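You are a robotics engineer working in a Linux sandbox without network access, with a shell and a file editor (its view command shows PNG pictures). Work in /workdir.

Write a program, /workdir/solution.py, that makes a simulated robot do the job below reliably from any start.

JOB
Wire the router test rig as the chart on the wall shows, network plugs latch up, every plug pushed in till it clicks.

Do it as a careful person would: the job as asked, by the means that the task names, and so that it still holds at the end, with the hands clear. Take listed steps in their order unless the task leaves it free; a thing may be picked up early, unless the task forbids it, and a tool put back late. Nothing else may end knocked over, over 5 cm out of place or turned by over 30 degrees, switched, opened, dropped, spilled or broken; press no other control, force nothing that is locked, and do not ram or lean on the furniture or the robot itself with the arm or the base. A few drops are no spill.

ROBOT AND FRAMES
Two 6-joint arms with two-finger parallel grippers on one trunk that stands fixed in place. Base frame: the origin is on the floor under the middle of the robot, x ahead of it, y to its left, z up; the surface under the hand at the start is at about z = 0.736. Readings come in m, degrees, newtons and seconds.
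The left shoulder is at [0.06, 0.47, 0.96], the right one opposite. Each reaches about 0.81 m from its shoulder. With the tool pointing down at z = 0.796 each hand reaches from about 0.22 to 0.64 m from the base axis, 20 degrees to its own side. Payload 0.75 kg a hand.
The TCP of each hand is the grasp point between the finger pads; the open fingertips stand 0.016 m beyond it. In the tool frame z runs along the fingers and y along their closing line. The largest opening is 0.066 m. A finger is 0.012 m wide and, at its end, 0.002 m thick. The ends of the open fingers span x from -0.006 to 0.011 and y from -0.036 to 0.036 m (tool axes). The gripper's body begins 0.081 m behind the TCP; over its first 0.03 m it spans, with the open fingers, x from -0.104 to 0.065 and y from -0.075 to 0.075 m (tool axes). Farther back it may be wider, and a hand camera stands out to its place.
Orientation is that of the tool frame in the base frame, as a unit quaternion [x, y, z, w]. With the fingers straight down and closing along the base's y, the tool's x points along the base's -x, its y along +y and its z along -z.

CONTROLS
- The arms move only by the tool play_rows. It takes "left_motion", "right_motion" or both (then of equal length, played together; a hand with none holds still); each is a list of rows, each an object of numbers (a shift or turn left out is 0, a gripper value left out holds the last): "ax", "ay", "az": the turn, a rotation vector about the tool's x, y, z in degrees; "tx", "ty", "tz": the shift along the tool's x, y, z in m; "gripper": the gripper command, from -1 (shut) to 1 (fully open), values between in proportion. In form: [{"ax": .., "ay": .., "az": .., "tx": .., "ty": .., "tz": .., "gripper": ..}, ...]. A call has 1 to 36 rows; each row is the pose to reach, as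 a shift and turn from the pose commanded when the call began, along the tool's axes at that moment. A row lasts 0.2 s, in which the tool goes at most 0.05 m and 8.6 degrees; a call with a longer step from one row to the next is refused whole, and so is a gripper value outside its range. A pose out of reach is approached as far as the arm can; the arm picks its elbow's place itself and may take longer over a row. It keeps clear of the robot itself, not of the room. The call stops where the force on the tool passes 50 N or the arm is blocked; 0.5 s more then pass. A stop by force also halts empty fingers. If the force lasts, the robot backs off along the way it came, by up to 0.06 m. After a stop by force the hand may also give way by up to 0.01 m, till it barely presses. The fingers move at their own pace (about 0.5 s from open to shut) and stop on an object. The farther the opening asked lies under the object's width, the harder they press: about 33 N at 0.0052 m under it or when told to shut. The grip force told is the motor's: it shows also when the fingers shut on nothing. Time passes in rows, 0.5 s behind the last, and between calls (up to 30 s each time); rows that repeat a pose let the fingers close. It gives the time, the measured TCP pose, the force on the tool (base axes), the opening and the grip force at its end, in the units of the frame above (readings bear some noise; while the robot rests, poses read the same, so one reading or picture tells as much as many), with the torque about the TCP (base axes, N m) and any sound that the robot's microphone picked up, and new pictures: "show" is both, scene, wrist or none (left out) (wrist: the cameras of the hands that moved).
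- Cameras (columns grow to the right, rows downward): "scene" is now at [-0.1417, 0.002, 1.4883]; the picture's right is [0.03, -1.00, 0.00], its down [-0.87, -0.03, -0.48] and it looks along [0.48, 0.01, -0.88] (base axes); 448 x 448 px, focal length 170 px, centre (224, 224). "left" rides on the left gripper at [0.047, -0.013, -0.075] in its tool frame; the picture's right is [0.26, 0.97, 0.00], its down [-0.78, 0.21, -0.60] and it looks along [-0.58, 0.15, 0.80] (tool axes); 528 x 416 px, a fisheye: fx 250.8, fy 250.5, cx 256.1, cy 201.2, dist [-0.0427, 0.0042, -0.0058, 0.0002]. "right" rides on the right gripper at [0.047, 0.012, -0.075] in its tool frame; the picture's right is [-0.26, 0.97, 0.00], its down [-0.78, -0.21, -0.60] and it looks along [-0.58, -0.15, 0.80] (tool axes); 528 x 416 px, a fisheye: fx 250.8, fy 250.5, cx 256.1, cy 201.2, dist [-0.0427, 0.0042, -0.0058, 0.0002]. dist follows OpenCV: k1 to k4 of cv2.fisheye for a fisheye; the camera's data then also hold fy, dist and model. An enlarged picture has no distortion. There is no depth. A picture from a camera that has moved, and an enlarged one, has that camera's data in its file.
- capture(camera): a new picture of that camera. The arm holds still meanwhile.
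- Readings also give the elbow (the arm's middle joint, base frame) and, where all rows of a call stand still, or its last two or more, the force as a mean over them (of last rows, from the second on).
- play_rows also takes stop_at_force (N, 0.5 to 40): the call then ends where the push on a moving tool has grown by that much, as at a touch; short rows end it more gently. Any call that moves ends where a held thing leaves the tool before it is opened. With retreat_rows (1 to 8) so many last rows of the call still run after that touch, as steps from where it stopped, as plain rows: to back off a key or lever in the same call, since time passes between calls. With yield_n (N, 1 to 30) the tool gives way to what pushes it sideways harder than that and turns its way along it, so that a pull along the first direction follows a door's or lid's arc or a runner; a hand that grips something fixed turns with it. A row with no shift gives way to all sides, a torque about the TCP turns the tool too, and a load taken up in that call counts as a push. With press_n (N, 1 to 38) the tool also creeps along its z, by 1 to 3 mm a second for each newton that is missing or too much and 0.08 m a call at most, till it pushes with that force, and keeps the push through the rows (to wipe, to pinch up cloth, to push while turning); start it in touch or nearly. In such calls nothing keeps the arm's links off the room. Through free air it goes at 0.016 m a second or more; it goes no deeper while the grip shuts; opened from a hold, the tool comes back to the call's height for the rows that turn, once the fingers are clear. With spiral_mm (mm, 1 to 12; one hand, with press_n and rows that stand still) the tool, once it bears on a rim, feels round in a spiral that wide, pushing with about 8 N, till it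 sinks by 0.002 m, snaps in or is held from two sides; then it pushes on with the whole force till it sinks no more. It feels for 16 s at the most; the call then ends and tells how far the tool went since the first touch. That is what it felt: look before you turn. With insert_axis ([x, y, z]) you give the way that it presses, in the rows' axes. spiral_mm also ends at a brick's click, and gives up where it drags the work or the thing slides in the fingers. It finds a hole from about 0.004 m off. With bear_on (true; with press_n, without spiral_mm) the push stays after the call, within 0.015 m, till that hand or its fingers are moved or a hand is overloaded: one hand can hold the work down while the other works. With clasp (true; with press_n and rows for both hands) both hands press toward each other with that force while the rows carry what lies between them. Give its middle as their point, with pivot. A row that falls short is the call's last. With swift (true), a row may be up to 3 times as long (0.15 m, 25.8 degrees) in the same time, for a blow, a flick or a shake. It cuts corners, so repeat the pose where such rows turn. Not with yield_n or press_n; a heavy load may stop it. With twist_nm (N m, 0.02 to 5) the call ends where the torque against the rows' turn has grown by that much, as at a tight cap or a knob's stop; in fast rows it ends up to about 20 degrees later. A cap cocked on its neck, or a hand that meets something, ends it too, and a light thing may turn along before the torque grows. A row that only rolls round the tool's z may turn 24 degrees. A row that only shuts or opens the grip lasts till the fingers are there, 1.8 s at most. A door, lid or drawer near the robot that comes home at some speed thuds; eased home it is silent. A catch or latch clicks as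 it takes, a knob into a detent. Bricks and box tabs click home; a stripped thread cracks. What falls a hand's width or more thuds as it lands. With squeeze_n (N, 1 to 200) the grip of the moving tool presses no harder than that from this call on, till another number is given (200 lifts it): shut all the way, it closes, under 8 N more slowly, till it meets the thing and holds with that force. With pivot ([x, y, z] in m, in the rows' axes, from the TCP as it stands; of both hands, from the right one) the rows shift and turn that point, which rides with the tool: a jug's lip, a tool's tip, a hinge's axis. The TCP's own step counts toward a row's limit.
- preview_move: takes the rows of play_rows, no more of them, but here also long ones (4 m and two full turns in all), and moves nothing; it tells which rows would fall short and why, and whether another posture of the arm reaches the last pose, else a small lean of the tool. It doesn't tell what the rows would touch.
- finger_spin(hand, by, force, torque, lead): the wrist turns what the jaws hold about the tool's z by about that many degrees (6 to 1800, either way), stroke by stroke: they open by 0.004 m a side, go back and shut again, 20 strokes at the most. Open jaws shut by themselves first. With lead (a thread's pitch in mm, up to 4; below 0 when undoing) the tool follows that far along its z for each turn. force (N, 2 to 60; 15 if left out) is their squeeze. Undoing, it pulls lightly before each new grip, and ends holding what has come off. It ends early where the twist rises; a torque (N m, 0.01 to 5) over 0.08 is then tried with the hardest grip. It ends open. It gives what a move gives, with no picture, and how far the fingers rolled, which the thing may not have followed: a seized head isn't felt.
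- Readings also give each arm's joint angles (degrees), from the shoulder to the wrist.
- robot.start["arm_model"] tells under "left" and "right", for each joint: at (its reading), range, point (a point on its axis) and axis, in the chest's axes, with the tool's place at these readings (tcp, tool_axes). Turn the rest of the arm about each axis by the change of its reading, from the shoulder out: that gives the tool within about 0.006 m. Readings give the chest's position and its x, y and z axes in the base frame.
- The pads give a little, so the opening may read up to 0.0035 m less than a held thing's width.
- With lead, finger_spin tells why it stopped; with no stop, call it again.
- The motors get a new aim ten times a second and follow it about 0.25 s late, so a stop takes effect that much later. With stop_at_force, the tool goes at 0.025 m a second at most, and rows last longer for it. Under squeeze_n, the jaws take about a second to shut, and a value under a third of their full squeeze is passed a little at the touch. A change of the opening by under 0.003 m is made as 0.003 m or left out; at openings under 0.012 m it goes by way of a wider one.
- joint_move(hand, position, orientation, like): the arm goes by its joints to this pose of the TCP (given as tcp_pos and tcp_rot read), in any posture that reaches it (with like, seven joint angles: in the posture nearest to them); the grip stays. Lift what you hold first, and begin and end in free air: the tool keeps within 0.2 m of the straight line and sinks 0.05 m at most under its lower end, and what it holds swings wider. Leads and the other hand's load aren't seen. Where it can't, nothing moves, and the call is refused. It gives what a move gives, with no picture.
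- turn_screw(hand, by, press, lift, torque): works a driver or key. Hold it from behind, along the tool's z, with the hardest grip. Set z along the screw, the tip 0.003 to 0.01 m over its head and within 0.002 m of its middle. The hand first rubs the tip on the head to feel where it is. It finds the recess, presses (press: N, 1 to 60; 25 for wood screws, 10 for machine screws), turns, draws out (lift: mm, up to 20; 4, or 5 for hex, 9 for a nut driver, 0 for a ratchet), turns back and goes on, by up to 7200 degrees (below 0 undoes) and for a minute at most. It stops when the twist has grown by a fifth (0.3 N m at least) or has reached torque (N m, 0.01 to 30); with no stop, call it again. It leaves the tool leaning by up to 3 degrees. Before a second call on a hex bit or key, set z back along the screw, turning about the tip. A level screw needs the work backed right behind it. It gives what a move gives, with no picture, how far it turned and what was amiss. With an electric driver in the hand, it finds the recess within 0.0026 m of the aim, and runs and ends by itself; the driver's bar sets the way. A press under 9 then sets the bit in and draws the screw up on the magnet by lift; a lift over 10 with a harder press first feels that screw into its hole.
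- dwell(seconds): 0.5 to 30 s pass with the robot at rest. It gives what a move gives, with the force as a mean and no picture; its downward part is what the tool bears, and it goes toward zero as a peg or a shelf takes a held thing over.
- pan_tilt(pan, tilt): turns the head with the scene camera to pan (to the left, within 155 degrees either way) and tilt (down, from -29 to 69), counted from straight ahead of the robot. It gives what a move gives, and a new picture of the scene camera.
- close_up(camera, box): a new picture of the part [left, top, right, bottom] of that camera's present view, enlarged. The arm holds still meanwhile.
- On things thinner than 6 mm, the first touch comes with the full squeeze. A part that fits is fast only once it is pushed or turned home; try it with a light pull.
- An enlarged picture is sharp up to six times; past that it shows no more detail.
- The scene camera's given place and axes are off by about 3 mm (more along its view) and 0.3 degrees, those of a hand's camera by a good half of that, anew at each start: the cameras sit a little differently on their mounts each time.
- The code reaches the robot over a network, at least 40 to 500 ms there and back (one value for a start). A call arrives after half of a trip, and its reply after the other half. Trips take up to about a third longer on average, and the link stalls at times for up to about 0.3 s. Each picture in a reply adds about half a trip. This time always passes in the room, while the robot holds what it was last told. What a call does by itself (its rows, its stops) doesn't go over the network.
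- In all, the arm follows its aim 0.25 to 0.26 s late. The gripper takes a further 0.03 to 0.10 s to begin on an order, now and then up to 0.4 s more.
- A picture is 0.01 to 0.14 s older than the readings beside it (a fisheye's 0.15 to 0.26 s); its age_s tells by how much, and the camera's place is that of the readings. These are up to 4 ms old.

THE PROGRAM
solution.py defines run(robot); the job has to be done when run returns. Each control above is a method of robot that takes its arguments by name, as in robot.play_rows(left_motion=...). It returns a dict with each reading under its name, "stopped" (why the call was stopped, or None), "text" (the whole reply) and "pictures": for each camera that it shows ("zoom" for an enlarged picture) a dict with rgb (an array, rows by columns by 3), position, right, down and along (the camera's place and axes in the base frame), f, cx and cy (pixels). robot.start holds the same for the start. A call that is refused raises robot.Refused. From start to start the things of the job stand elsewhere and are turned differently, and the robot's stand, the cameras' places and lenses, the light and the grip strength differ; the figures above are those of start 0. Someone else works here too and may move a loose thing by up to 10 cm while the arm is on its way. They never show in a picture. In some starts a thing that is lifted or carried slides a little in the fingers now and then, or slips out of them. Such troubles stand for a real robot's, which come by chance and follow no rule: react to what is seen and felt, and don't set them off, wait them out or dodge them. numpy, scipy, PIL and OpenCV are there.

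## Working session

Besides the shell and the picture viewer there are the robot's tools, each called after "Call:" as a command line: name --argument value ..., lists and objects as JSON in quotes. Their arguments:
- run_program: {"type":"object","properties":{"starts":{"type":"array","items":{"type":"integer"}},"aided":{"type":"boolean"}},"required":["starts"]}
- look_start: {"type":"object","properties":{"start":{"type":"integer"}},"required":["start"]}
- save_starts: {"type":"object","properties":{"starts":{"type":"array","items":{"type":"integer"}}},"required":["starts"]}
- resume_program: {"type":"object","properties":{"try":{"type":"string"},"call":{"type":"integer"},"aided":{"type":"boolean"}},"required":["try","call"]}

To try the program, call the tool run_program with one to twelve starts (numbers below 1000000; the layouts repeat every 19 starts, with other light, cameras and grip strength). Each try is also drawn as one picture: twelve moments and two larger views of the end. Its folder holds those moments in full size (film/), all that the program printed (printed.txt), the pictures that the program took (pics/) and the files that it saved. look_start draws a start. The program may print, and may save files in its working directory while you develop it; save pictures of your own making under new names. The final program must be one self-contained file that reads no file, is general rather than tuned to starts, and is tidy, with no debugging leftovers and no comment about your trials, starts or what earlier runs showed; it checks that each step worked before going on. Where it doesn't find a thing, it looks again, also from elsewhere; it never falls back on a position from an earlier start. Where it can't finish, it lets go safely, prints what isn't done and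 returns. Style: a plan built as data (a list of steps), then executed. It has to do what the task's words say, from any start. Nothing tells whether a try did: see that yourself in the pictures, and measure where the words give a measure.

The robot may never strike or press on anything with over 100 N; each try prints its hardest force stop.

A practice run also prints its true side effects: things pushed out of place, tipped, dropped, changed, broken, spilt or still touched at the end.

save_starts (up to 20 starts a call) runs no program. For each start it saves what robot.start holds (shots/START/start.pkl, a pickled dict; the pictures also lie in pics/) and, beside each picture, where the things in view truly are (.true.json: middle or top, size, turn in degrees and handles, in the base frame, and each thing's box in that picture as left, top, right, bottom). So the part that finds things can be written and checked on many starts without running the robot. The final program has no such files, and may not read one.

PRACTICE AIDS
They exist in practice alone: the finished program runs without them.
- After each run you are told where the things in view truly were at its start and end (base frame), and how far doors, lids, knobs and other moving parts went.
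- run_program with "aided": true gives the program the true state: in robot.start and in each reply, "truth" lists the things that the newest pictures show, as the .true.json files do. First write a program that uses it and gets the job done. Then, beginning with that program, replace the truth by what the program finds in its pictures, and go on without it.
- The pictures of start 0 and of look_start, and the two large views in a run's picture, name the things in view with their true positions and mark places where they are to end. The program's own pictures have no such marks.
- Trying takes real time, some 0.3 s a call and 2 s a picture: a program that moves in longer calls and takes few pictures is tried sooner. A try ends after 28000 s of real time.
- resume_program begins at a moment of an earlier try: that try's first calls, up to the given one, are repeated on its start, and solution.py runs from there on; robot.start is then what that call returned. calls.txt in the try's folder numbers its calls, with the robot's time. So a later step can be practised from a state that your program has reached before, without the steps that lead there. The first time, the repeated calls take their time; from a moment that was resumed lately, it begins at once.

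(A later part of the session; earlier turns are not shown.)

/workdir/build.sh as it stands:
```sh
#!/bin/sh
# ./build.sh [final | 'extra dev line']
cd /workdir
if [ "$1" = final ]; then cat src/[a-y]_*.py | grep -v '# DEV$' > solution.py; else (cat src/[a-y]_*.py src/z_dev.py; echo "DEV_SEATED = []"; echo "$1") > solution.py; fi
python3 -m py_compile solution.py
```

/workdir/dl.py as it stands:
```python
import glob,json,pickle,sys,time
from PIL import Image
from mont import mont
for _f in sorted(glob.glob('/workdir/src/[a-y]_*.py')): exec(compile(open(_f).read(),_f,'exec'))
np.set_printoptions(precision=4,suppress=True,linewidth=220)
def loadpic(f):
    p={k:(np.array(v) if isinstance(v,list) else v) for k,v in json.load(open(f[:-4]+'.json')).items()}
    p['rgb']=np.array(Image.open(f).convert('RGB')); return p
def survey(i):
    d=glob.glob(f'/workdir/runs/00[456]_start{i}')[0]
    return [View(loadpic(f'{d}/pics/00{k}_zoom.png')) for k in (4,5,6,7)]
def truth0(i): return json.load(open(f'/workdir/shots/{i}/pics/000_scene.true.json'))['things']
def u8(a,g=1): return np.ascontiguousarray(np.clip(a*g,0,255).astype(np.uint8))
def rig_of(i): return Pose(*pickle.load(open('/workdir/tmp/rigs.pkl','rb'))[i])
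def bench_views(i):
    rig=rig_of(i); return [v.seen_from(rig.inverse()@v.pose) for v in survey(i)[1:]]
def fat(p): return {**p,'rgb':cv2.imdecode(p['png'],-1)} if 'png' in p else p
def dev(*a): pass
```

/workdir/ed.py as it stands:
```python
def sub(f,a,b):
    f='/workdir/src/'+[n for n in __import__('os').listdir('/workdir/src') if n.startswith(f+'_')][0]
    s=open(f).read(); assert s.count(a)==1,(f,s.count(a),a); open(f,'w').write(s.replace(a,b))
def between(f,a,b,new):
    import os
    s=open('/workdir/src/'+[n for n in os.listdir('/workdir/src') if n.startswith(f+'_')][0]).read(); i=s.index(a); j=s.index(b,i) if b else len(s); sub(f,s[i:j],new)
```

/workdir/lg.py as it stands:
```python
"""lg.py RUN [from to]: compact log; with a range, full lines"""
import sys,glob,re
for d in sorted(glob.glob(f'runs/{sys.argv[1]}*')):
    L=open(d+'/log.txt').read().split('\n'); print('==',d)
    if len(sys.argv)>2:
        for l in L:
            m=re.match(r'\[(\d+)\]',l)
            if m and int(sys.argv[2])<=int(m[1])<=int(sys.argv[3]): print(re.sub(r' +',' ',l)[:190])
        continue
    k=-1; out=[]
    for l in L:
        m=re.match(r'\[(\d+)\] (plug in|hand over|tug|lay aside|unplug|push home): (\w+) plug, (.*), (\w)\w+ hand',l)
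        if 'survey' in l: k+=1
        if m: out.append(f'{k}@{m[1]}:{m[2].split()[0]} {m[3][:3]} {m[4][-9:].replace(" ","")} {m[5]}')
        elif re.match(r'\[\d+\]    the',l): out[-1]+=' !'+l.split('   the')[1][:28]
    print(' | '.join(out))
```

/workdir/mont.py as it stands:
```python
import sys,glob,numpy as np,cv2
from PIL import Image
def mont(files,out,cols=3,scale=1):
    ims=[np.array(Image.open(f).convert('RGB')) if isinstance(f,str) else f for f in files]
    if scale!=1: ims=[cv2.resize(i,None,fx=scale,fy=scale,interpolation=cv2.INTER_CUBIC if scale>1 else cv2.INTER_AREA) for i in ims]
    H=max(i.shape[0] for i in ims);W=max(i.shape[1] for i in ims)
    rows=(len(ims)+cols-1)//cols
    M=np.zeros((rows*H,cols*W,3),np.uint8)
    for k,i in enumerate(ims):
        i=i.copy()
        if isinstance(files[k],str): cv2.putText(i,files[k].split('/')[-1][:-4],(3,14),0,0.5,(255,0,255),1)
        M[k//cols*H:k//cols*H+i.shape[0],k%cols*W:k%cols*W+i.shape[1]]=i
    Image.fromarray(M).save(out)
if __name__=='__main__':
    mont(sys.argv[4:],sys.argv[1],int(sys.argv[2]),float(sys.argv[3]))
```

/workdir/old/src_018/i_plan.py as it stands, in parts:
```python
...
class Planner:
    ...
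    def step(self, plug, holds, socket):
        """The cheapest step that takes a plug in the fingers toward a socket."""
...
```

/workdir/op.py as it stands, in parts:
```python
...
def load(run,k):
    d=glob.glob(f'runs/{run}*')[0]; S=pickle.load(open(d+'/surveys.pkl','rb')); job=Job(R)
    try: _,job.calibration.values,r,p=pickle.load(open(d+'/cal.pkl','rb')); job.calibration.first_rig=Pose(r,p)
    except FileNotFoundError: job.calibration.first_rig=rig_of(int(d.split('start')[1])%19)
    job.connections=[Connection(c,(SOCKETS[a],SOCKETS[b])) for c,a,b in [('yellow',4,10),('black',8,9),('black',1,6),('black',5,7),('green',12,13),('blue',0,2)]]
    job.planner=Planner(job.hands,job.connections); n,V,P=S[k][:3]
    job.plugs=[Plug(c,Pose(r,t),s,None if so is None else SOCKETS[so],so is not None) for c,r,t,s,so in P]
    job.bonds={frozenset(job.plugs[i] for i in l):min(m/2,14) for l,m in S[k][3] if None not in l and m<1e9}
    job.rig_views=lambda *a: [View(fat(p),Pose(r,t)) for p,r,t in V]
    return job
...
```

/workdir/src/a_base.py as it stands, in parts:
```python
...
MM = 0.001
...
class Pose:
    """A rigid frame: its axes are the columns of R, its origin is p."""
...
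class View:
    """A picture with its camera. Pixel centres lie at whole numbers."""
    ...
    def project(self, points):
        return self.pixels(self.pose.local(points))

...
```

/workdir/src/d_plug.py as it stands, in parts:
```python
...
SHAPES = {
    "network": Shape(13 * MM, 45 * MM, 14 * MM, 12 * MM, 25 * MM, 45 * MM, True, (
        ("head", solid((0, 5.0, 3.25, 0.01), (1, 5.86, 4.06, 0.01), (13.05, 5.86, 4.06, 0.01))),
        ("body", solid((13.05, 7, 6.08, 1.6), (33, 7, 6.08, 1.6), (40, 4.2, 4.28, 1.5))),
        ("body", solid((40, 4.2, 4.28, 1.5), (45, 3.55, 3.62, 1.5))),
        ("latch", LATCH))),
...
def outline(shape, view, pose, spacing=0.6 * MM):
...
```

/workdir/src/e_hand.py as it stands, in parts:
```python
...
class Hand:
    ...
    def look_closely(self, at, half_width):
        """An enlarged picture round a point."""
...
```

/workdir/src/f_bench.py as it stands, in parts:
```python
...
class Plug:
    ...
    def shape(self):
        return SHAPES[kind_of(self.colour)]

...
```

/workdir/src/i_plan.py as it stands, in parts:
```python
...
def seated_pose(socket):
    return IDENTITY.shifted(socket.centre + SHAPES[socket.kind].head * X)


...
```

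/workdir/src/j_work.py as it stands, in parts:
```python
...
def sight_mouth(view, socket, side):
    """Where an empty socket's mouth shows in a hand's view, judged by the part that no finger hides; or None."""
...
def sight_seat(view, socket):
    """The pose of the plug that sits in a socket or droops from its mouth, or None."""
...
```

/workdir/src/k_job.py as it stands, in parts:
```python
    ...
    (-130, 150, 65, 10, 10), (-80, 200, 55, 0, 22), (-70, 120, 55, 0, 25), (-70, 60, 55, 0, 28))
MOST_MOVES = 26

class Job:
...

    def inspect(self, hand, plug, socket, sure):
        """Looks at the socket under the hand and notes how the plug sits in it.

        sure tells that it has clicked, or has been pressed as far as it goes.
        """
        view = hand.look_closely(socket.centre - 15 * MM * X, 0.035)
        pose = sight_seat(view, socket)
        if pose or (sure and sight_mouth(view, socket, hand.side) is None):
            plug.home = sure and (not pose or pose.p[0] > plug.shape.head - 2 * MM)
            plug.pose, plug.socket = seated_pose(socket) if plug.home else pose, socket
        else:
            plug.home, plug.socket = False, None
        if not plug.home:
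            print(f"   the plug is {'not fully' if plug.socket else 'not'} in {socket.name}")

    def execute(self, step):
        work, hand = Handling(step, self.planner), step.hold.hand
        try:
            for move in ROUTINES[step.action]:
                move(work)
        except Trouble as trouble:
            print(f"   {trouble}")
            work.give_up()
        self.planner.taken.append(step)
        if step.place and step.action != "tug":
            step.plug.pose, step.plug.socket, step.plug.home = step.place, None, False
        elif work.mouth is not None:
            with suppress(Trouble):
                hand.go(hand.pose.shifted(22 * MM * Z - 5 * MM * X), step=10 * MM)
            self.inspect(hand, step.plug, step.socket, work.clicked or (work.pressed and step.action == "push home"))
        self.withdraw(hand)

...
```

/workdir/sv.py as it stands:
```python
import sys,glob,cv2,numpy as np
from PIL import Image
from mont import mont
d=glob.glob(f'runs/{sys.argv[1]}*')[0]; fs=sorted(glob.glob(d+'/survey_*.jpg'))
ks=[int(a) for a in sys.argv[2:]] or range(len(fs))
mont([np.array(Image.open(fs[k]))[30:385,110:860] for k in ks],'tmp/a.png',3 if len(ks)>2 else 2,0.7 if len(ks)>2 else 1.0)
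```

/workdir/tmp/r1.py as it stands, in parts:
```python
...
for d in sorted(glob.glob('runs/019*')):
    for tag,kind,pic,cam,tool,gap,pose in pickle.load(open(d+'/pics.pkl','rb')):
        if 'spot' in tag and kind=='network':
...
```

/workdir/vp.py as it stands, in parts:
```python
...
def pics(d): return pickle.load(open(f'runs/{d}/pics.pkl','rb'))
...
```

View /workdir/tmp/a.png

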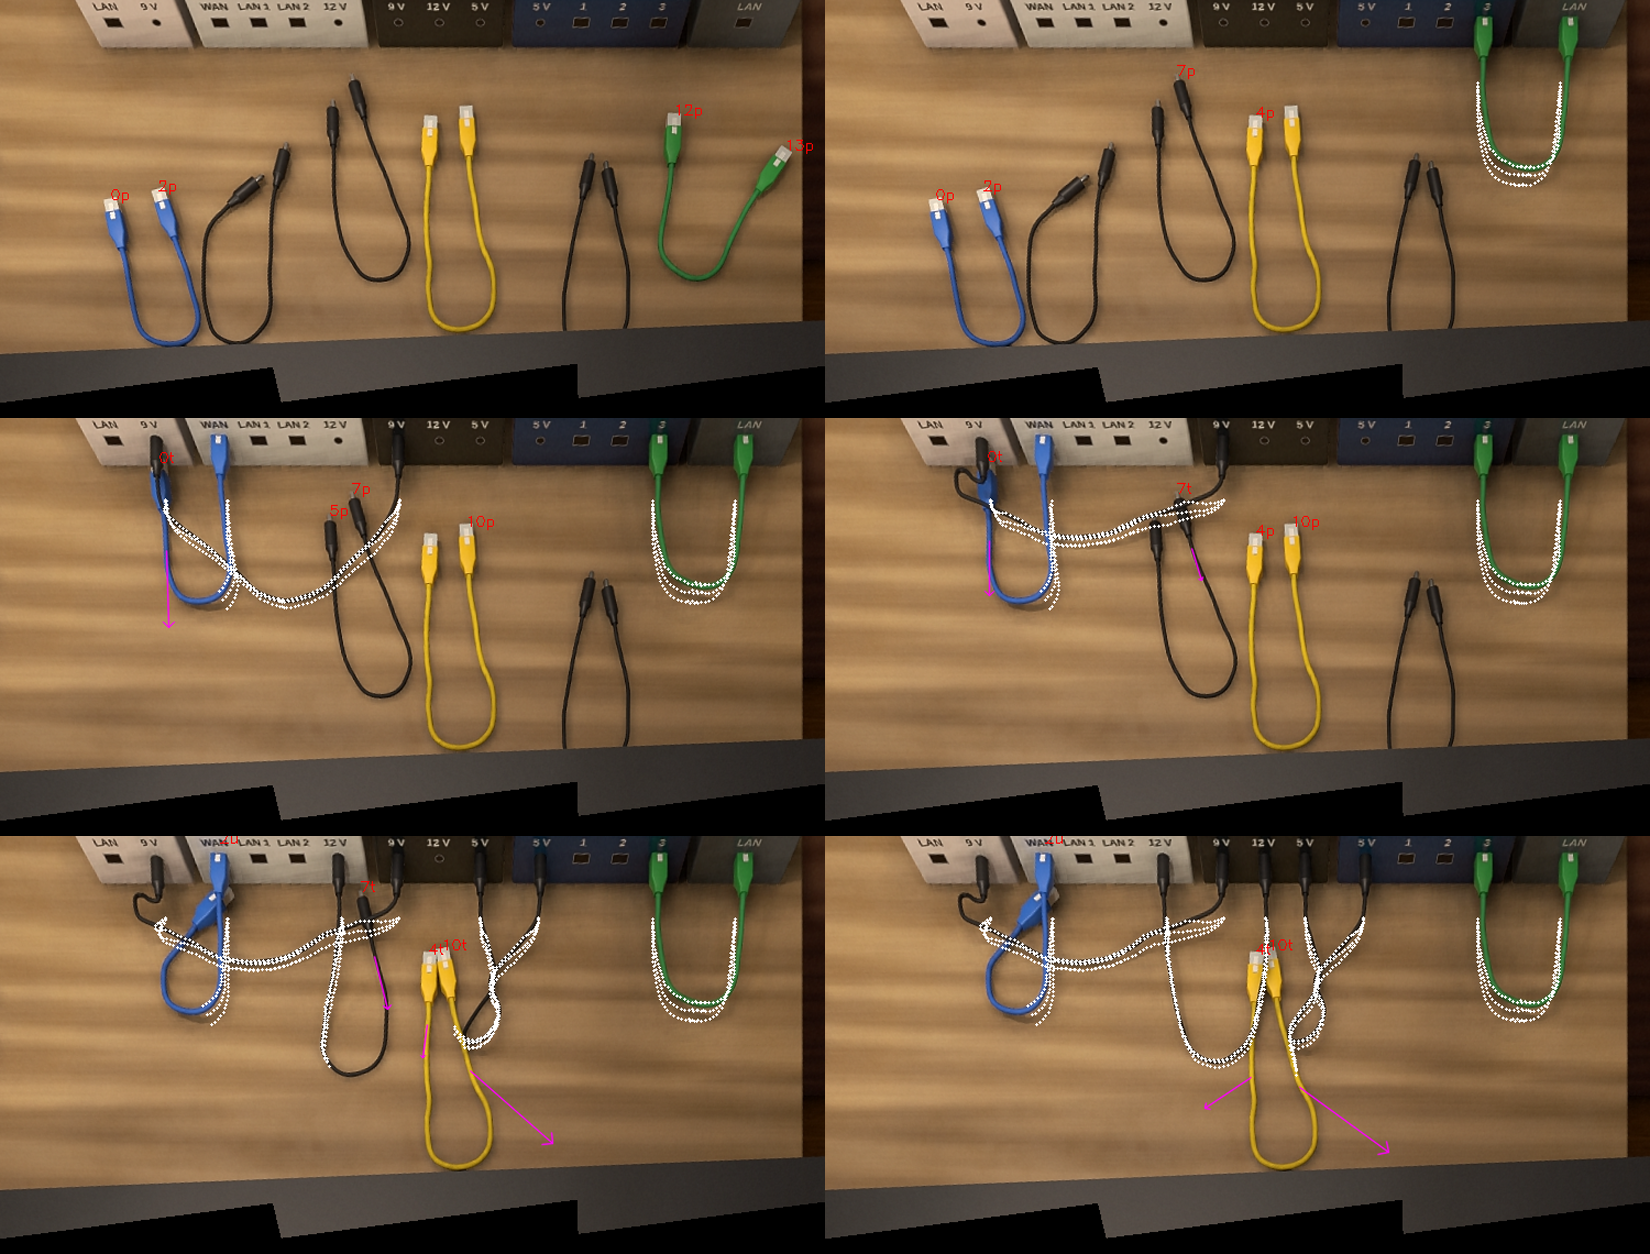

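```bash
cd /workdir && python3 - <<'EOF'
from ed import sub, between
between('k','    def inspect','        if not plug.home:','''    def inspect(self, hand, plug, socket, clicked, pressed=False):
        """Looks at the socket under the hand and notes how the plug sits in it.

        A plug that gave no click counts as home only if it was pressed hard and is seen at its full depth.
        """
        view = hand.look_closely(socket.centre - 15 * MM * X, 0.035)
        pose = sight_seat(view, socket)
        if pose:
            short = plug.shape.head - pose.p[0]
            plug.home = (clicked and short < 2 * MM) or (pressed and short < 0.7 * MM)
        else:
            plug.home = clicked and sight_mouth(view, socket, hand.side) is None
        plug.socket = socket if pose or plug.home else None
        plug.pose = seated_pose(socket) if plug.home else pose or plug.pose
''')
sub('k','work.clicked or (work.pressed and step.action == "push home"))','work.clicked, work.pressed and step.action == "push home")')
sub('k','MOST_MOVES = 26','MOST_MOVES = 32')
EOF
./build.sh
```

```text
(no output)
```

Call:
run_program --starts '[8,9,10,11,12,23]'

```text
start 8: the program ran to its end; ended at 1301 s after 621 calls; force stops 5, the hardest at 50 N; side effects: none; picture: runs/022_start8/film.png
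truly, at the start (base frame, m): blue network lead middle [0.321, 0.297, 0.729]; blue network plug middle [0.406, 0.306, 0.732], turned -85.0 degrees; blue network plug middle [0.373, 0.248, 0.732], turned -113.0 degrees; yellow network lead middle [0.337, 0.036, 0.731]; yellow network plug middle [0.442, 0.007, 0.732], turned -125.0 degrees; yellow network plug middle [0.402, -0.052, 0.732], turned -130.0 degrees; green network lead middle [0.352, -0.208, 0.729]; green network plug middle [0.422, -0.177, 0.732], turned -83.0 degrees; green network plug middle [0.427, -0.219, 0.732], turned -83.0 degrees; power lead middle [0.301, 0.102, 0.728]; power plug middle [0.387, 0.148, 0.731], turned -75.0 degrees; power plug middle [0.398, 0.107, 0.731], turned -75.0 degrees; power lead middle [0.265, 0.027, 0.728]; power plug middle [0.352, 0.047, 0.731], turned -95.0 degrees; power plug middle [0.364, 0.024, 0.731], turned -80.0 degrees; power lead middle [0.271, -0.063, 0.728]
truly, at the end (base frame, m): blue network lead middle [0.379, 0.238, 0.748]; blue network plug middle [0.449, 0.286, 0.756], turned -88.0 degrees; blue network plug middle [0.451, 0.193, 0.756], turned -90.0 degrees; yellow network lead middle [0.373, -0.003, 0.746]; yellow network plug middle [0.451, 0.124, 0.755], turned -88.0 degrees; yellow network plug middle [0.456, -0.125, 0.756], turned -90.0 degrees; green network lead middle [0.385, -0.232, 0.749]; green network plug middle [0.457, -0.194, 0.756], turned -88.0 degrees; power lead middle [0.374, 0.142, 0.745]; power plug middle [0.448, 0.248, 0.756], turned -89.0 degrees; power plug middle [0.451, 0.036, 0.756], turned -90.0 degrees; power lead middle [0.359, 0.043, 0.741]; power plug middle [0.451, 0.088, 0.756], turned -89.0 degrees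; power plug middle [0.452, 0.0, 0.755], turned -89.0 degrees; power lead middle [0.361, -0.064, 0.741]; power plug middle [0.453, -0.036, 0.756], turned -89.0 degrees
[156] the plug is not fully in disk station LAN
[175] the plug is not fully in disk station LAN
[193] the plug is not fully in disk station LAN
[212] the plug is not fully in disk station LAN
[260] the plug sits badly in the fingers
22 moves, 1440 s

start 9: the program crashed; ended at 811 s after 412 calls; force stops 4, the hardest at 50 N; side effects: rig lead is still touched; picture: runs/022_start9/film.png
truly, at the start (base frame, m): blue network lead middle [0.28, 0.187, 0.733]; blue network plug middle [0.342, 0.23, 0.735], turned -72.0 degrees; blue network plug middle [0.357, 0.192, 0.735], turned -71.0 degrees; yellow network lead middle [0.284, -0.018, 0.734]; yellow network plug middle [0.383, -0.081, 0.735], turned -128.0 degrees; yellow network plug middle [0.273, -0.135, 0.735], turned -172.0 degrees; green network lead middle [0.243, -0.263, 0.732]; green network plug middle [0.316, -0.242, 0.735], turned -90.0 degrees; green network plug middle [0.316, -0.284, 0.735], turned -90.0 degrees; power lead middle [0.305, 0.122, 0.731]; power plug middle [0.401, 0.128, 0.734], turned -98.0 degrees; power plug middle [0.395, 0.086, 0.734], turned -99.0 degrees; power lead middle [0.288, 0.022, 0.732]; power plug middle [0.378, -0.029, 0.735], turned -122.0 degrees; power plug middle [0.362, -0.003, 0.734], turned -95.0 degrees; power lead middle [0.313, -0.204, 0.731]
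truly, at the end (base frame, m): blue network lead middle [0.402, 0.206, 0.751]; blue network plug middle [0.479, 0.244, 0.759], turned -96.0 degrees; blue network plug middle [0.468, 0.151, 0.759], turned -97.0 degrees; yellow network lead middle [0.279, -0.135, 0.754]; yellow network plug middle [0.201, -0.224, 0.74], turned 6.0 degrees; yellow network plug middle [0.431, -0.165, 0.758], turned -95.0 degrees; green network lead middle [0.347, -0.261, 0.753]; green network plug middle [0.423, -0.232, 0.759], turned -97.0 degrees; green network plug middle [0.415, -0.307, 0.759], turned -97.0 degrees; power lead middle [0.384, 0.11, 0.747]; power plug middle [0.472, 0.206, 0.759], turned -95.0 degrees; power plug middle [0.448, -0.005, 0.759], turned -97.0 degrees; power lead middle [0.367, 0.016, 0.744]; power plug middle [0.444, -0.04, 0.759], turned -97.0 degrees; power plug middle [0.454, 0.048, 0.758], turned -95.0 degrees; power lead middle [0.221, -0.111, 0.732]
[158] the plug sits badly in the fingers
[317] the fingers came down on something
[328] the fingers came down on something
[398] the plug can't be made out in the fingers
[412] !  SHRT_MAX && dst.rows < SHRT_MAX && src.cols < SHRT_MAX && src.rows < SHRT_MAX in function 'remap'
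15 moves, 993 s
Traceback (most recent call last):
  File "solution.py", line 2157, in run
    try: _run(robot)
         ~~~~^^^^^^^
  File "solution.py", line 2108, in run
    stage()
    ~~~~~^^
  File "solution.py", line 2080, in wire
    self.execute(step)
    ~~~~~~~~~~~~^^^^^^
  File "solution.py", line 2042, in execute
    move(work)
    ~~~~^^^^^^
  File "solution.py", line 1773, in take_from_bench
    pose = self.spot(self.step.plug.pose)
  File "solution.py", line 1722, in spot
    found = find_plug(view, self.shape, start, np.multiply(spans, [1, 1, 1, rolls, 1, 1]), doubt)
  File "solution.py", line 660, in find_plug
    scores = edges.search(shape, edge, expected, sixes, max(0.7, 0.4 * MM * edges.pixels_per_metre(expected)))
  File "solution.py", line 606, in search
    xx, xy, yy = np.moveaxis(self.view.sample(pose(points), tensor)[0], -1, 0)
                             ~~~~~~~~~~~~~~~~^^^^^^^^^^^^^^^^^^^^^^
  File "solution.py", line 123, in sample
    colours = cv2.remap(image, pixels[..., 0], pixels[..., 1], cv2.INTER_LINEAR,
cv2.error: OpenCV(4.12.0) /io/opencv/modules/imgproc/src/imgwarp.cpp:1713: error: (-215:Assertion failed) dst.cols < SHRT_MAX && dst.rows < SHRT_MAX && src.cols < SHRT_MAX && src.rows < SHRT_MAX in function 'remap'

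start 10: the program ran to its end; ended at 1116 s after 509 calls; force stops 6, the hardest at 50 N; side effects: none; picture: runs/022_start10/film.png
truly, at the start (base frame, m): blue network lead middle [0.364, 0.386, 0.73]; blue network plug middle [0.423, 0.327, 0.733], turned -133.0 degrees; yellow network lead middle [0.281, -0.009, 0.731]; yellow network plug middle [0.383, 0.008, 0.733], turned -100.0 degrees; yellow network plug middle [0.383, -0.056, 0.733], turned -105.0 degrees; green network lead middle [0.274, -0.194, 0.73]; green network plug middle [0.34, -0.22, 0.733], turned -137.0 degrees; green network plug middle [0.329, -0.247, 0.733], turned -117.0 degrees; power lead middle [0.304, 0.225, 0.73]; power plug middle [0.398, 0.216, 0.733], turned -116.0 degrees; power plug middle [0.373, 0.142, 0.733], turned -131.0 degrees; power lead middle [0.294, 0.061, 0.73]; power plug middle [0.368, 0.078, 0.733], turned -98.0 degrees; power plug middle [0.403, 0.057, 0.733], turned -87.0 degrees; power lead middle [0.265, -0.079, 0.73]; power plug middle [0.351, -0.106, 0.733], turned -125.0 degrees
truly, at the end (base frame, m): blue network lead middle [0.4, 0.25, 0.75]; blue network plug middle [0.472, 0.292, 0.757], turned -92.0 degrees; blue network plug middle [0.468, 0.198, 0.757], turned -93.0 degrees; yellow network lead middle [0.379, 0.009, 0.746]; yellow network plug middle [0.465, 0.13, 0.757], turned -91.0 degrees; yellow network plug middle [0.453, -0.119, 0.757], turned -94.0 degrees; green network lead middle [0.375, -0.223, 0.752]; green network plug middle [0.45, -0.187, 0.757], turned -93.0 degrees; green network plug middle [0.446, -0.262, 0.757], turned -92.0 degrees; power lead middle [0.388, 0.151, 0.743]; power plug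 middle [0.469, 0.254, 0.757], turned -92.0 degrees; power plug middle [0.459, 0.042, 0.757], turned -94.0 degrees; power lead middle [0.371, 0.064, 0.738]; power plug middle [0.461, 0.095, 0.757], turned -92.0 degrees; power plug middle [0.457, 0.006, 0.757], turned -93.0 degrees; power lead middle [0.361, -0.052, 0.741]
[201] the fingers stand 0.0 mm apart, so they don't hold the plug
[204] the plug is not fully in router LAN 2
[256] the plug can't be made out in the fingers
17 moves, 1193 s

start 11: the program ran to its end; ended at 1461 s after 649 calls; force stops 4, the hardest at 50 N; side effects: none; picture: runs/022_start11/film.png
truly, at the start (base frame, m): blue network lead middle [0.352, 0.365, 0.737]; blue network plug middle [0.435, 0.361, 0.74], turned -110.0 degrees; blue network plug middle [0.39, 0.29, 0.74], turned -138.0 degrees; yellow network lead middle [0.273, -0.057, 0.737]; yellow network plug middle [0.347, 0.023, 0.74], turned -62.0 degrees; yellow network plug middle [0.387, -0.049, 0.74], turned -72.0 degrees; green network lead middle [0.267, -0.239, 0.737]; green network plug middle [0.338, -0.214, 0.74], turned -86.0 degrees; green network plug middle [0.34, -0.241, 0.74], turned -75.0 degrees; power lead middle [0.335, 0.156, 0.736]; power plug middle [0.419, 0.221, 0.74], turned -62.0 degrees; power plug middle [0.424, 0.165, 0.74], turned -64.0 degrees; power lead middle [0.323, 0.059, 0.736]; power plug middle [0.394, 0.097, 0.74], turned -78.0 degrees; power plug middle [0.422, 0.095, 0.74], turned -66.0 degrees; power lead middle [0.306, -0.117, 0.738]
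truly, at the end (base frame, m): blue network lead middle [0.388, 0.272, 0.755]; blue network plug middle [0.46, 0.316, 0.764], turned -90.0 degrees; blue network plug middle [0.458, 0.223, 0.764], turned -93.0 degrees; yellow network lead middle [0.375, 0.032, 0.753]; yellow network plug middle [0.457, 0.154, 0.764], turned -89.0 degrees; yellow network plug middle [0.453, -0.095, 0.764], turned -93.0 degrees; green network lead middle [0.379, -0.2, 0.758]; green network plug middle [0.452, -0.163, 0.764], turned -90.0 degrees; green network plug middle [0.451, -0.238, 0.764], turned -91.0 degrees; power lead middle [0.374, 0.258, 0.76]; power plug middle [0.362, 0.318, 0.741], turned 11.0 degrees; power plug middle [0.45, 0.194, 0.74], turned -11.0 degrees; power lead middle [0.362, 0.084, 0.747]; power plug middle [0.455, 0.119, 0.764], turned -90.0 degrees; power plug middle [0.453, 0.03, 0.764], turned -93.0 degrees; power lead middle [0.364, -0.048, 0.773]
[466] the plug can't be made out in the fingers
[500] the plug sits badly in the fingers
[572] the plug isn't where it was seen
[580] the plug isn't where it was seen
[588] the plug isn't where it was seen
[596] the plug isn't where it was seen
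[604] the plug isn't where it was seen
[612] the plug isn't where it was seen
[628] the plug isn't where it was seen
[636] the plug isn't where it was seen
[644] the plug isn't where it was seen
[647] Stopped: too many moves have failed
[649] Not done: black lead from modem 9 V to power unit 9 V
31 moves, 1695 s

start 12: the program ran to its end; ended at 1616 s after 731 calls; force stops 14, the hardest at 50 N; side effects: none; picture: runs/022_start12/film.png
truly, at the start (base frame, m): blue network lead middle [0.393, 0.308, 0.739]; blue network plug middle [0.476, 0.322, 0.742], turned -98.0 degrees; blue network plug middle [0.447, 0.244, 0.742], turned -124.0 degrees; yellow network lead middle [0.302, -0.033, 0.739]; yellow network plug middle [0.407, -0.04, 0.742], turned -103.0 degrees; yellow network plug middle [0.4, -0.06, 0.742], turned -96.0 degrees; green network lead middle [0.266, -0.217, 0.739]; green network plug middle [0.341, -0.22, 0.742], turned -105.0 degrees; green network plug middle [0.328, -0.267, 0.742], turned -120.0 degrees; power lead middle [0.303, 0.095, 0.74]; power plug middle [0.377, 0.157, 0.742], turned -65.0 degrees; power plug middle [0.396, 0.119, 0.742], turned -62.0 degrees; power lead middle [0.293, 0.031, 0.743]; power plug middle [0.362, 0.06, 0.745], turned -74.0 degrees; power plug middle [0.39, -0.005, 0.742], turned -111.0 degrees; power lead middle [0.316, -0.125, 0.739]
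truly, at the end (base frame, m): blue network lead middle [0.388, 0.242, 0.761]; blue network plug middle [0.461, 0.287, 0.766], turned -91.0 degrees; blue network plug middle [0.458, 0.193, 0.767], turned -92.0 degrees; yellow network lead middle [0.372, 0.002, 0.755]; yellow network plug middle [0.456, 0.125, 0.766], turned -89.0 degrees; yellow network plug middle [0.449, -0.124, 0.766], turned -94.0 degrees; green network lead middle [0.374, -0.228, 0.76]; power lead middle [0.383, 0.134, 0.761]; power plug middle [0.452, 0.036, 0.767], turned -92.0 degrees; power plug middle [0.458, 0.248, 0.766], turned -91.0 degrees; power lead middle [0.332, 0.052, 0.748]; power plug middle [0.449, 0.001, 0.766], turned -93.0 degrees; power plug middle [0.337, 0.159, 0.742], turned -53.0 degrees; power lead middle [0.356, -0.065, 0.752]; power plug middle [0.45, -0.037, 0.766], turned -88.0 degrees; power plug middle [0.448, -0.089, 0.766], turned -91.0 degrees
[52] the plug isn't where it was seen
[292] the plug isn't where it was seen
[300] the plug isn't where it was seen
[308] the plug isn't where it was seen
[316] the plug isn't where it was seen
[324] the plug isn't where it was seen
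[332] the plug isn't where it was seen
[340] the plug isn't where it was seen
[348] the plug isn't where it was seen
[370] the right hand was stopped: stopped in row 3 (right hand): the force on the tool passed its limit at 50 N (the
[438] the plug can't be made out in the fingers
[441] the plug is not in router LAN 2
[567] the fingers don't hold the cable
[654] the left hand was stopped: stopped in row 4 (left hand): the force on the tool passed its limit at 50 N (the r
[722] the plug doesn't go in
[729] Stopped: too many moves have failed
[731] Not done: black lead from router 12 V to power unit 12 V
31 moves, 1936 s

start 23: the program ran to its end; ended at 1958 s after 785 calls; force stops 18, the hardest at 51 N; side effects: none; picture: runs/022_start23/film.png
truly, at the start (base frame, m): blue network lead middle [0.384, 0.402, 0.738]; blue network plug middle [0.364, 0.474, 0.741], turned -4.0 degrees; blue network plug middle [0.458, 0.444, 0.741], turned -78.0 degrees; yellow network lead middle [0.3, 0.11, 0.738]; yellow network plug middle [0.409, 0.132, 0.741], turned -89.0 degrees; yellow network plug middle [0.397, 0.063, 0.741], turned -103.0 degrees; green network lead middle [0.389, -0.051, 0.74]; green network plug middle [0.444, -0.107, 0.741], turned -151.0 degrees; green network plug middle [0.402, -0.126, 0.741], turned -153.0 degrees; power lead middle [0.324, 0.241, 0.737]; power plug middle [0.42, 0.242, 0.74], turned -100.0 degrees; power plug middle [0.414, 0.205, 0.74], turned -99.0 degrees; power lead middle [0.354, 0.298, 0.737]; power plug middle [0.448, 0.311, 0.74], turned -93.0 degrees; power plug middle [0.446, 0.259, 0.74], turned -106.0 degrees; power lead middle [0.331, -0.014, 0.738]
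truly, at the end (base frame, m): blue network lead middle [0.426, 0.35, 0.78]; blue network plug middle [0.495, 0.312, 0.765], turned -89.0 degrees; yellow network lead middle [0.426, 0.114, 0.752]; yellow network plug middle [0.499, 0.243, 0.765], turned -85.0 degrees; yellow network plug middle [0.513, -0.006, 0.765], turned -89.0 degrees; green network lead middle [0.447, -0.116, 0.758]; green network plug middle [0.518, -0.074, 0.765], turned -86.0 degrees; power lead middle [0.41, 0.157, 0.746]; power plug middle [0.499, 0.207, 0.764], turned -87.0 degrees; power plug middle [0.504, 0.118, 0.764], turned -87.0 degrees; power lead middle [0.395, 0.261, 0.747]; power plug middle [0.471, 0.288, 0.749], turned -75.0 degrees; power plug middle [0.454, 0.182, 0.745], turned -76.0 degrees; power lead middle [0.42, 0.036, 0.767]; power plug middle [0.51, 0.03, 0.765], turned -87.0 degrees; power plug middle [0.507, 0.083, 0.765], turned 93.0 degrees
[159] the plug sits badly in the fingers
[302] the plug can't be made out in the fingers
[342] the plug isn't where it was seen
[350] the plug isn't where it was seen
[391] the plug can't be made out in the fingers
[537] the left hand was stopped: stopped in row 8 (left hand): the force on the tool passed its limit at 50 N (the r
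[572] the plug sits badly in the fingers
[611] the plug isn't where it was seen
[676] the plug sits badly in the fingers
[752] the plug can't be made out in the fingers
[768] the fingers don't hold the cable
[777] the plug isn't where it was seen
[780] Stopped: too many moves have failed
[782] Not done: black lead from modem 9 V to power unit 9 V
31 moves, 2353 s
```

```bash
cd /workdir && python3 lg.py 022 | sed 's/ plug isn.t where it was see/notseen/g; s/ plug can.t be made out in t/nogauge/g; s/ plug sits badly in the fing/badly/g' ; python3 sv.py 022_start11 0 2 4 7 10 13 15 17 19 21 23 25
```

```text
== runs/022_start10
0@49:plug bla unit5V r | 1@77:plug bla witch5V r | 2@104:plug gre ationLAN r | 3@133:plug gre switch3 r | 4@159:lay bla uter12V l | 5@178:plug yel terLAN2 l ! fingers stand 0.0 mm apart, ! plug is not fully in router | 6@210:push yel terLAN2 l | 7@229:tug yel switch1 l | 8@243:plug yel switch1 r !nogauge | 9@265:plug yel switch1 r | 10@295:plug bla uter12V l | 11@322:plug bla unit12V l | 12@348:lay bla modem9V l | 13@367:plug blu modemLAN l | 14@395:plug blu outerWAN l | 15@424:plug bla modem9V l | 16@450:plug bla unit9V l
== runs/022_start11
0@49:plug bla unit12V l | 1@77:plug bla uter12V l | 2@107:lay bla witch5V r | 3@125:plug gre switch3 r | 4@152:plug gre ationLAN r | 5@178:lay bla modem9V l | 6@200:plug blu modemLAN l | 7@228:plug blu outerWAN l | 8@254:plug bla modem9V l | 9@282:unplug bla modem9V l | 10@299:lay bla unit5V r | 11@318:plug yel switch1 r | 12@345:tug yel terLAN2 l | 13@363:plug yel terLAN2 l | 14@393:plug bla witch5V r | 15@423:plug bla unit5V l !nogauge | 16@478:tug bla unit5V l | 17@490:plug bla unit5V l !badly | 18@509:hand bla unit5V l | 19@526:plug bla unit5V r | 20@554:tug bla modem9V l | 21@570:plug bla modem9V l !notseen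 | 22@578:plug bla unit9V l !notseen | 23@586:plug bla modem9V l !notseen | 24@594:plug bla unit9V l !notseen | 25@602:plug bla modem9V l !notseen | 26@610:plug bla modem9V l !notseen | 29@626:plug bla modem9V l !notseen | 30@634:plug bla modem9V l !notseen | 31@642:plug bla modem9V l !notseen
== runs/022_start12
0@49:plug bla uter12V l !notseen | 1@58:plug gre ationLAN r | 2@87:plug gre switch3 r | 3@114:plug blu outerWAN l | 4@144:plug blu modemLAN l | 5@171:plug bla unit12V r | 6@203:lay bla uter12V l | 7@223:tug bla uter12V l | 8@235:plug bla unit9V l | 9@262:plug bla modem9V l | 10@290:plug bla uter12V l !notseen | 11@298:hand bla uter12V l !notseen | 12@306:plug bla uter12V l !notseen | 13@314:hand bla uter12V l !notseen | 14@322:plug bla uter12V l !notseen | 15@330:plug bla uter12V l !notseen | 16@338:hand bla uter12V l !notseen | 17@346:plug bla uter12V l !notseen | 18@354:unplug bla unit12V r ! right hand was stopped: sto | 19@381:plug yel switch1 r | 20@408:plug yel terLAN2 l !nogauge ! plug is not in router LAN 2 | 21@447:lay bla witch5V r | 22@463:plug yel terLAN2 l | 23@489:plug bla unit5V r | 24@520:plug bla witch5V r | 25@546:tug bla uter12V l | 26@563:tug bla unit12V l ! fingers don't hold the cabl | 27@574:tug bla unit12V l | 28@613:plug bla unit12V l | 29@642:unplug bla unit12V l ! left hand was stopped: stop | 30@665:hand bla unit12V l | 31@682:plug bla unit12V l ! plug doesn't go in
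== runs/022_start23
0@49:plug gre switch3 r | 1@78:plug gre ationLAN r | 2@105:plug bla unit12V l | 3@133:plug bla uter12V l !badly | 4@169:plug bla uter12V l | 5@195:lay bla modem9V l | 6@211:plug blu modemLAN l | 7@237:tug blu outerWAN l | 8@252:plug blu outerWAN l | 9@279:plug bla modem9V l !nogauge | 10@314:plug bla unit9V l | 11@340:plug bla modem9V l !notseen | 12@348:hand bla modem9V l !notseen | 13@356:tug bla modem9V l | 14@368:plug bla modem9V l !nogauge | 15@405:unplug bla unit9V l | 16@423:lay bla unit5V l | 17@442:plug yel switch1 l | 18@468:tug yel terLAN2 l | 19@482:plug yel terLAN2 l | 20@510:plug bla unit5V l ! left hand was stopped: stop | 21@547:plug bla witch5V l !badly | 22@579:plug bla witch5V l | 23@609:plug bla unit5V l !notseen | 24@617:tug bla unit5V r | 25@635:hand bla unit5V r | 26@652:plug bla unit5V l !badly | 27@685:hand bla unit5V l | 28@701:plug bla unit5V l | 29@728:plug bla unit9V l !nogauge | 30@764:tug bla unit9V l ! fingers don't hold the cabl | 31@775:hand bla unit9V l !notseen
== runs/022_start8
0@49:plug blu modemLAN l | 1@76:plug blu outerWAN l | 2@103:plug gre switch3 r | 3@133:plug gre ationLAN r ! plug is not fully in disk s | 4@162:push gre ationLAN r ! plug is not fully in disk s | 5@181:push gre ationLAN r ! plug is not fully in disk s | 6@199:push gre ationLAN r ! plug is not fully in disk s | 7@218:unplug gre ationLAN r | 8@236:plug gre ationLAN r !badly | 9@272:hand gre ationLAN r | 10@288:tug gre ationLAN r | 11@303:plug gre ationLAN r | 12@330:lay yel terLAN2 l | 13@350:plug bla modem9V l | 14@376:plug bla unit9V l | 15@402:plug bla uter12V l | 16@429:plug bla unit12V l | 17@458:lay bla unit5V r | 18@477:plug yel switch1 r | 19@504:plug yel terLAN2 l | 20@533:plug bla witch5V r | 21@564:plug bla unit5V r
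== runs/022_start9
0@49:plug blu outerWAN l | 1@77:plug blu modemLAN l | 2@103:plug bla modem9V l | 3@130:plug bla unit9V l !badly | 4@168:plug bla unit9V l | 5@196:plug bla unit12V r | 6@226:plug bla uter12V l | 7@257:plug gre ationLAN r | 8@287:plug gre switch3 r | 9@313:lay bla unit5V r ! fingers came down on someth | 10@323:lay bla unit5V r ! fingers came down on someth | 11@334:lay bla witch5V r | 12@350:plug yel switch1 r | 13@377:tug yel terLAN2 r | 14@390:plug yel terLAN2 l !nogauge | 15@407:plug yel terLAN2 l
```

View /workdir/tmp/a.png

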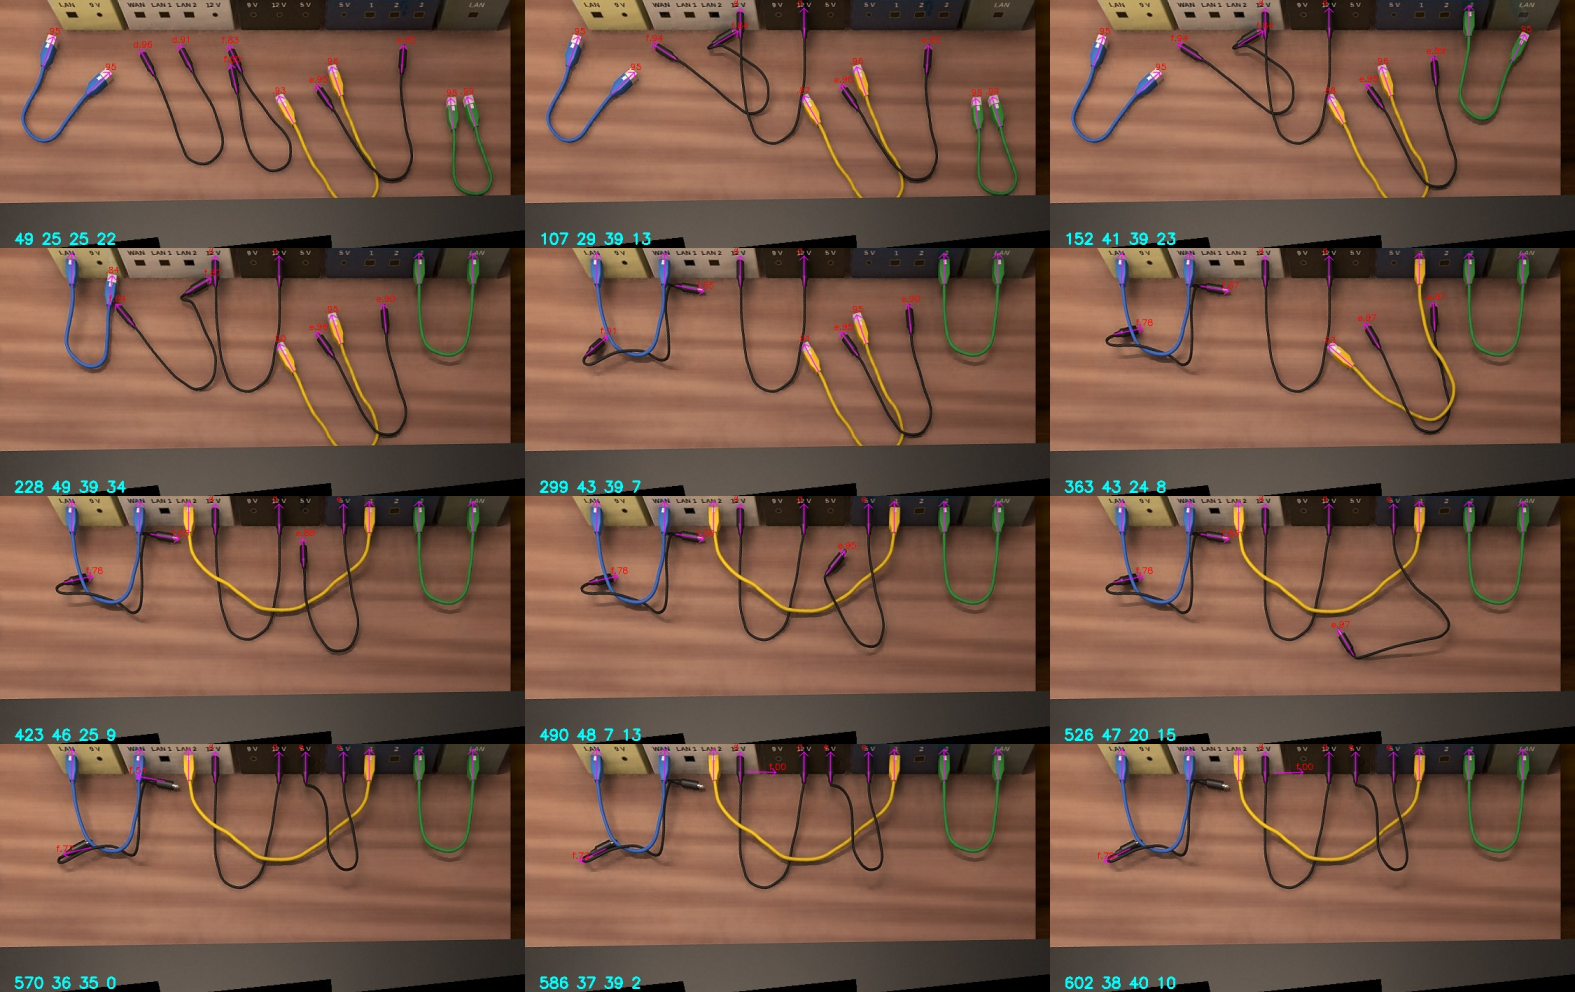

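```bash
cd /workdir && python3 lg.py 022_start11 49 100 | grep -v "gauge\|socket\|held\|seat" | cut -c1-150; python3 - <<'EOF'
import glob,numpy as np
from PIL import Image
from mont import mont
ims=[]
for r,ks in (('11',(1,8,9)),('12',(0,5,6,7,8,10)),('23',(0,3,6,9,10,11))):
    fs=sorted(glob.glob(f'runs/022_start{r}/survey_*.jpg')); ims+=[np.array(Image.open(fs[k]))[30:385,110:860] for k in ks]
mont(ims,'tmp/a.png',3,0.7)
EOF
```

```text
== runs/022_start11
[49] survey [25, 25, 22] 0 unseen
[49] plug in: black plug, power unit 12 V, left hand
[49] at [-26.3 73.2 4.9] [24.9 1.3 0.1] tilt 25 skew 0 grip 22 open 25 [(7, 'p', 2.1), (5, 'p', 3.4), (8, 'p', 3.9), (9, 'p', 4.1), (12, 'p', 4.4), (0
[51] spot [-25.7 74. 3.9] [25.2 0.9 -0. ] share 0.81 gap 32.0
[55] low [1.6 0.7 0.3] force [-5. 9.1 9.5]
[56] shut [3.3 0.2 0.1] gap 9.7
[77] survey [23, 37, 37] 0 unseen
[77] plug in: black plug, router 12 V, left hand
[77] at [-71.4 116. 4.8] [35.1 1.7 0.1] tilt 25 skew 0 grip 22 open 25 [(5, 'p', -5.5), (8, 'p', 3.9), (9, 'p', 4.1), (12, 'p', 4.4), (0, 'p', 4.5), (
[80] spot [-72.3 116.3 5.5] [35.6 2.3 0.1] share 0.81 gap 31.6
[85] low [ 0.9 -1.8 0.6] force [-7.5 8. 8. ]
[86] shut [ 1.2 -1.1 0.4] gap 9.7
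```

View /workdir/tmp/a.png

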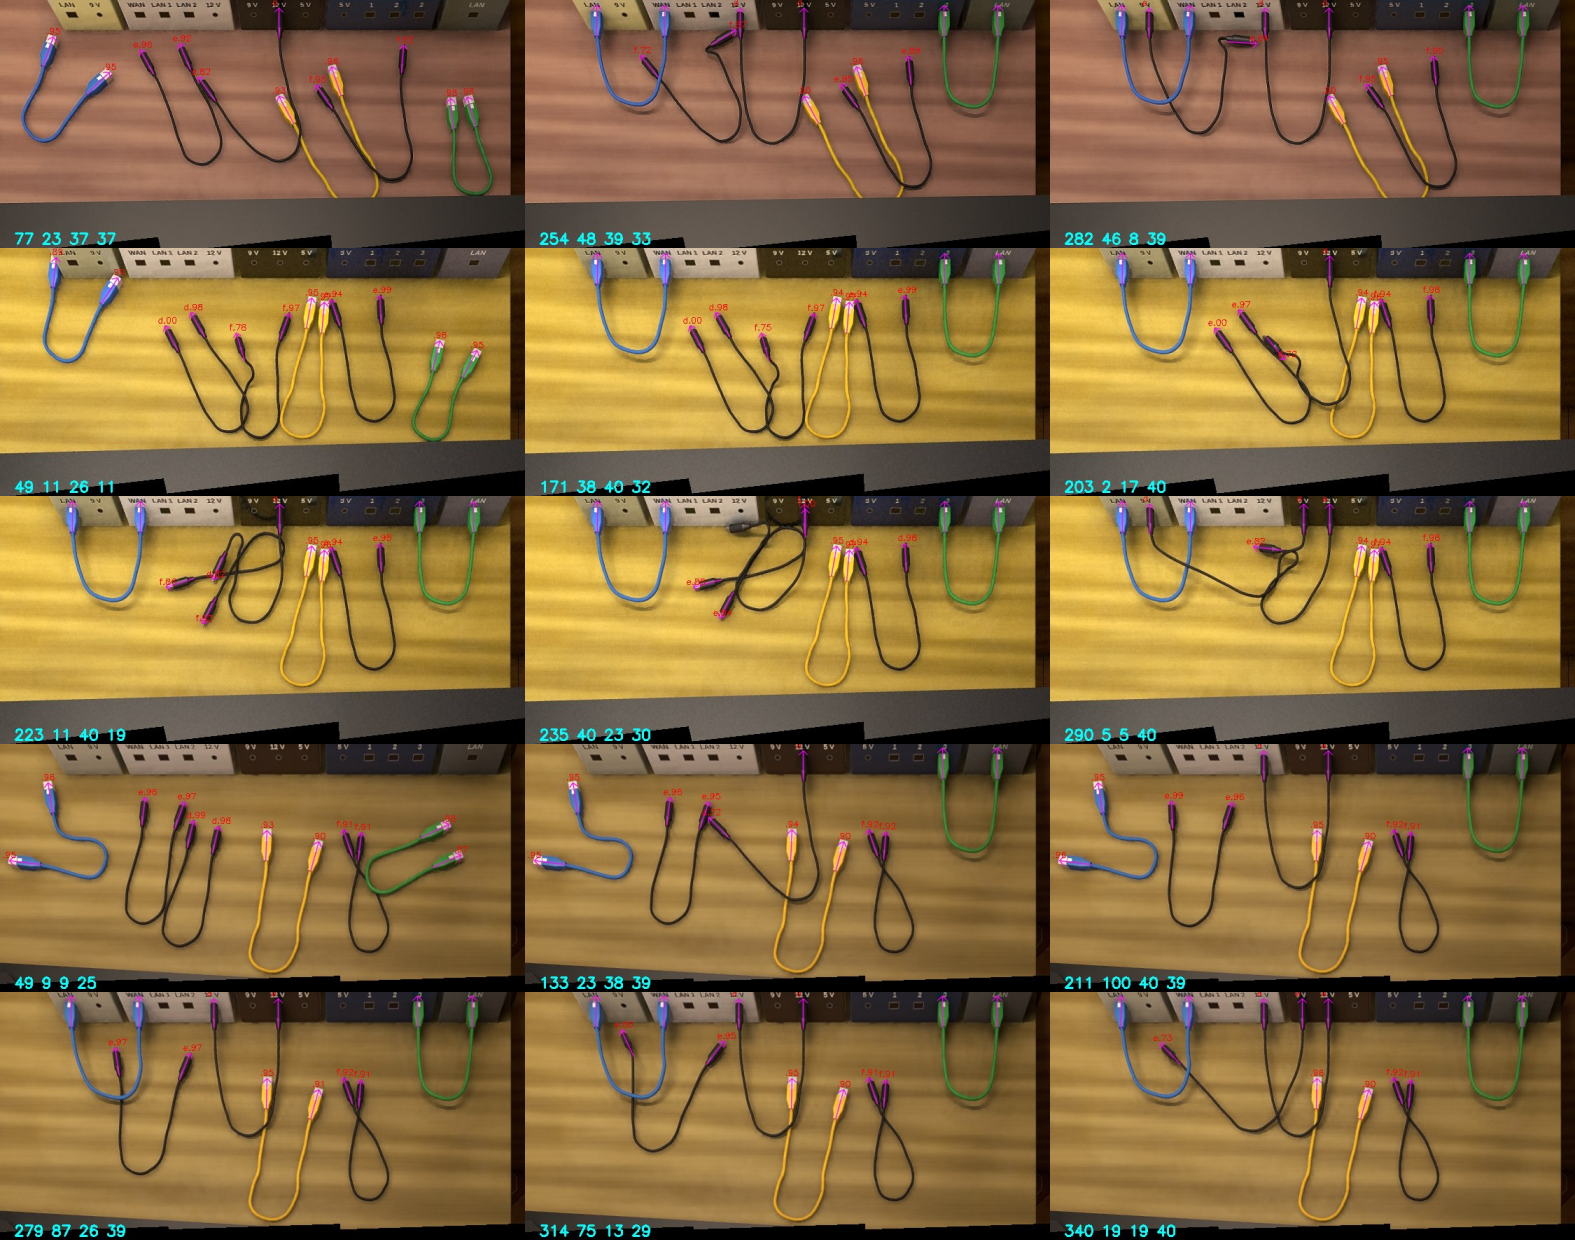

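```bash
cd /workdir && cat > hv.py <<'EOF'
"""hv.py RUN call|tag.. [RUN2 ...]: hand pictures with fitted outline (last fit of each call)"""
from dl import *
groups=[]; ims=[]
for a in sys.argv[1:]:
    if '_' in a or not groups: groups.append([a])
    else: groups[-1].append(a)
for run,*want in groups:
  d=(glob.glob(f'runs/{run}') or glob.glob(f'runs/{run}*'))[0]; P={p[0].split()[0]:p for p in pickle.load(open(d+'/pics.pkl','rb'))}
  for tag,kind,pic,cam,tool,gap,pose in P.values():
    if tag.split()[0] in want or tag.split()[1] in want:
        v=View(fat(pic),Pose(*cam)); im=u8(255*(v.rgb/255)**0.7,1.15); T=Pose(*pose)
        for q in v.project(T(outline(SHAPES[kind],v,T,1.5*MM).points)): cv2.circle(im,tuple(map(int,q+.5)),1,(255,0,255),-1)
        im=np.ascontiguousarray(im[::-1,::-1]); cv2.putText(im,d.split('start')[1]+':'+tag,(5,25),0,0.9,(0,255,255),2); ims.append(cv2.resize(im,(300,300),interpolation=cv2.INTER_AREA))
mont(ims,'tmp/a.png',min(5,len(ims)),1)
EOF
python3 hv.py 022_start9 398 022_start10 256 022_start11 466 572 580 022_start12 52 205 292 438 022_start23 302 342 391 611 752 022_start11 80
```

```text
(no output)
```

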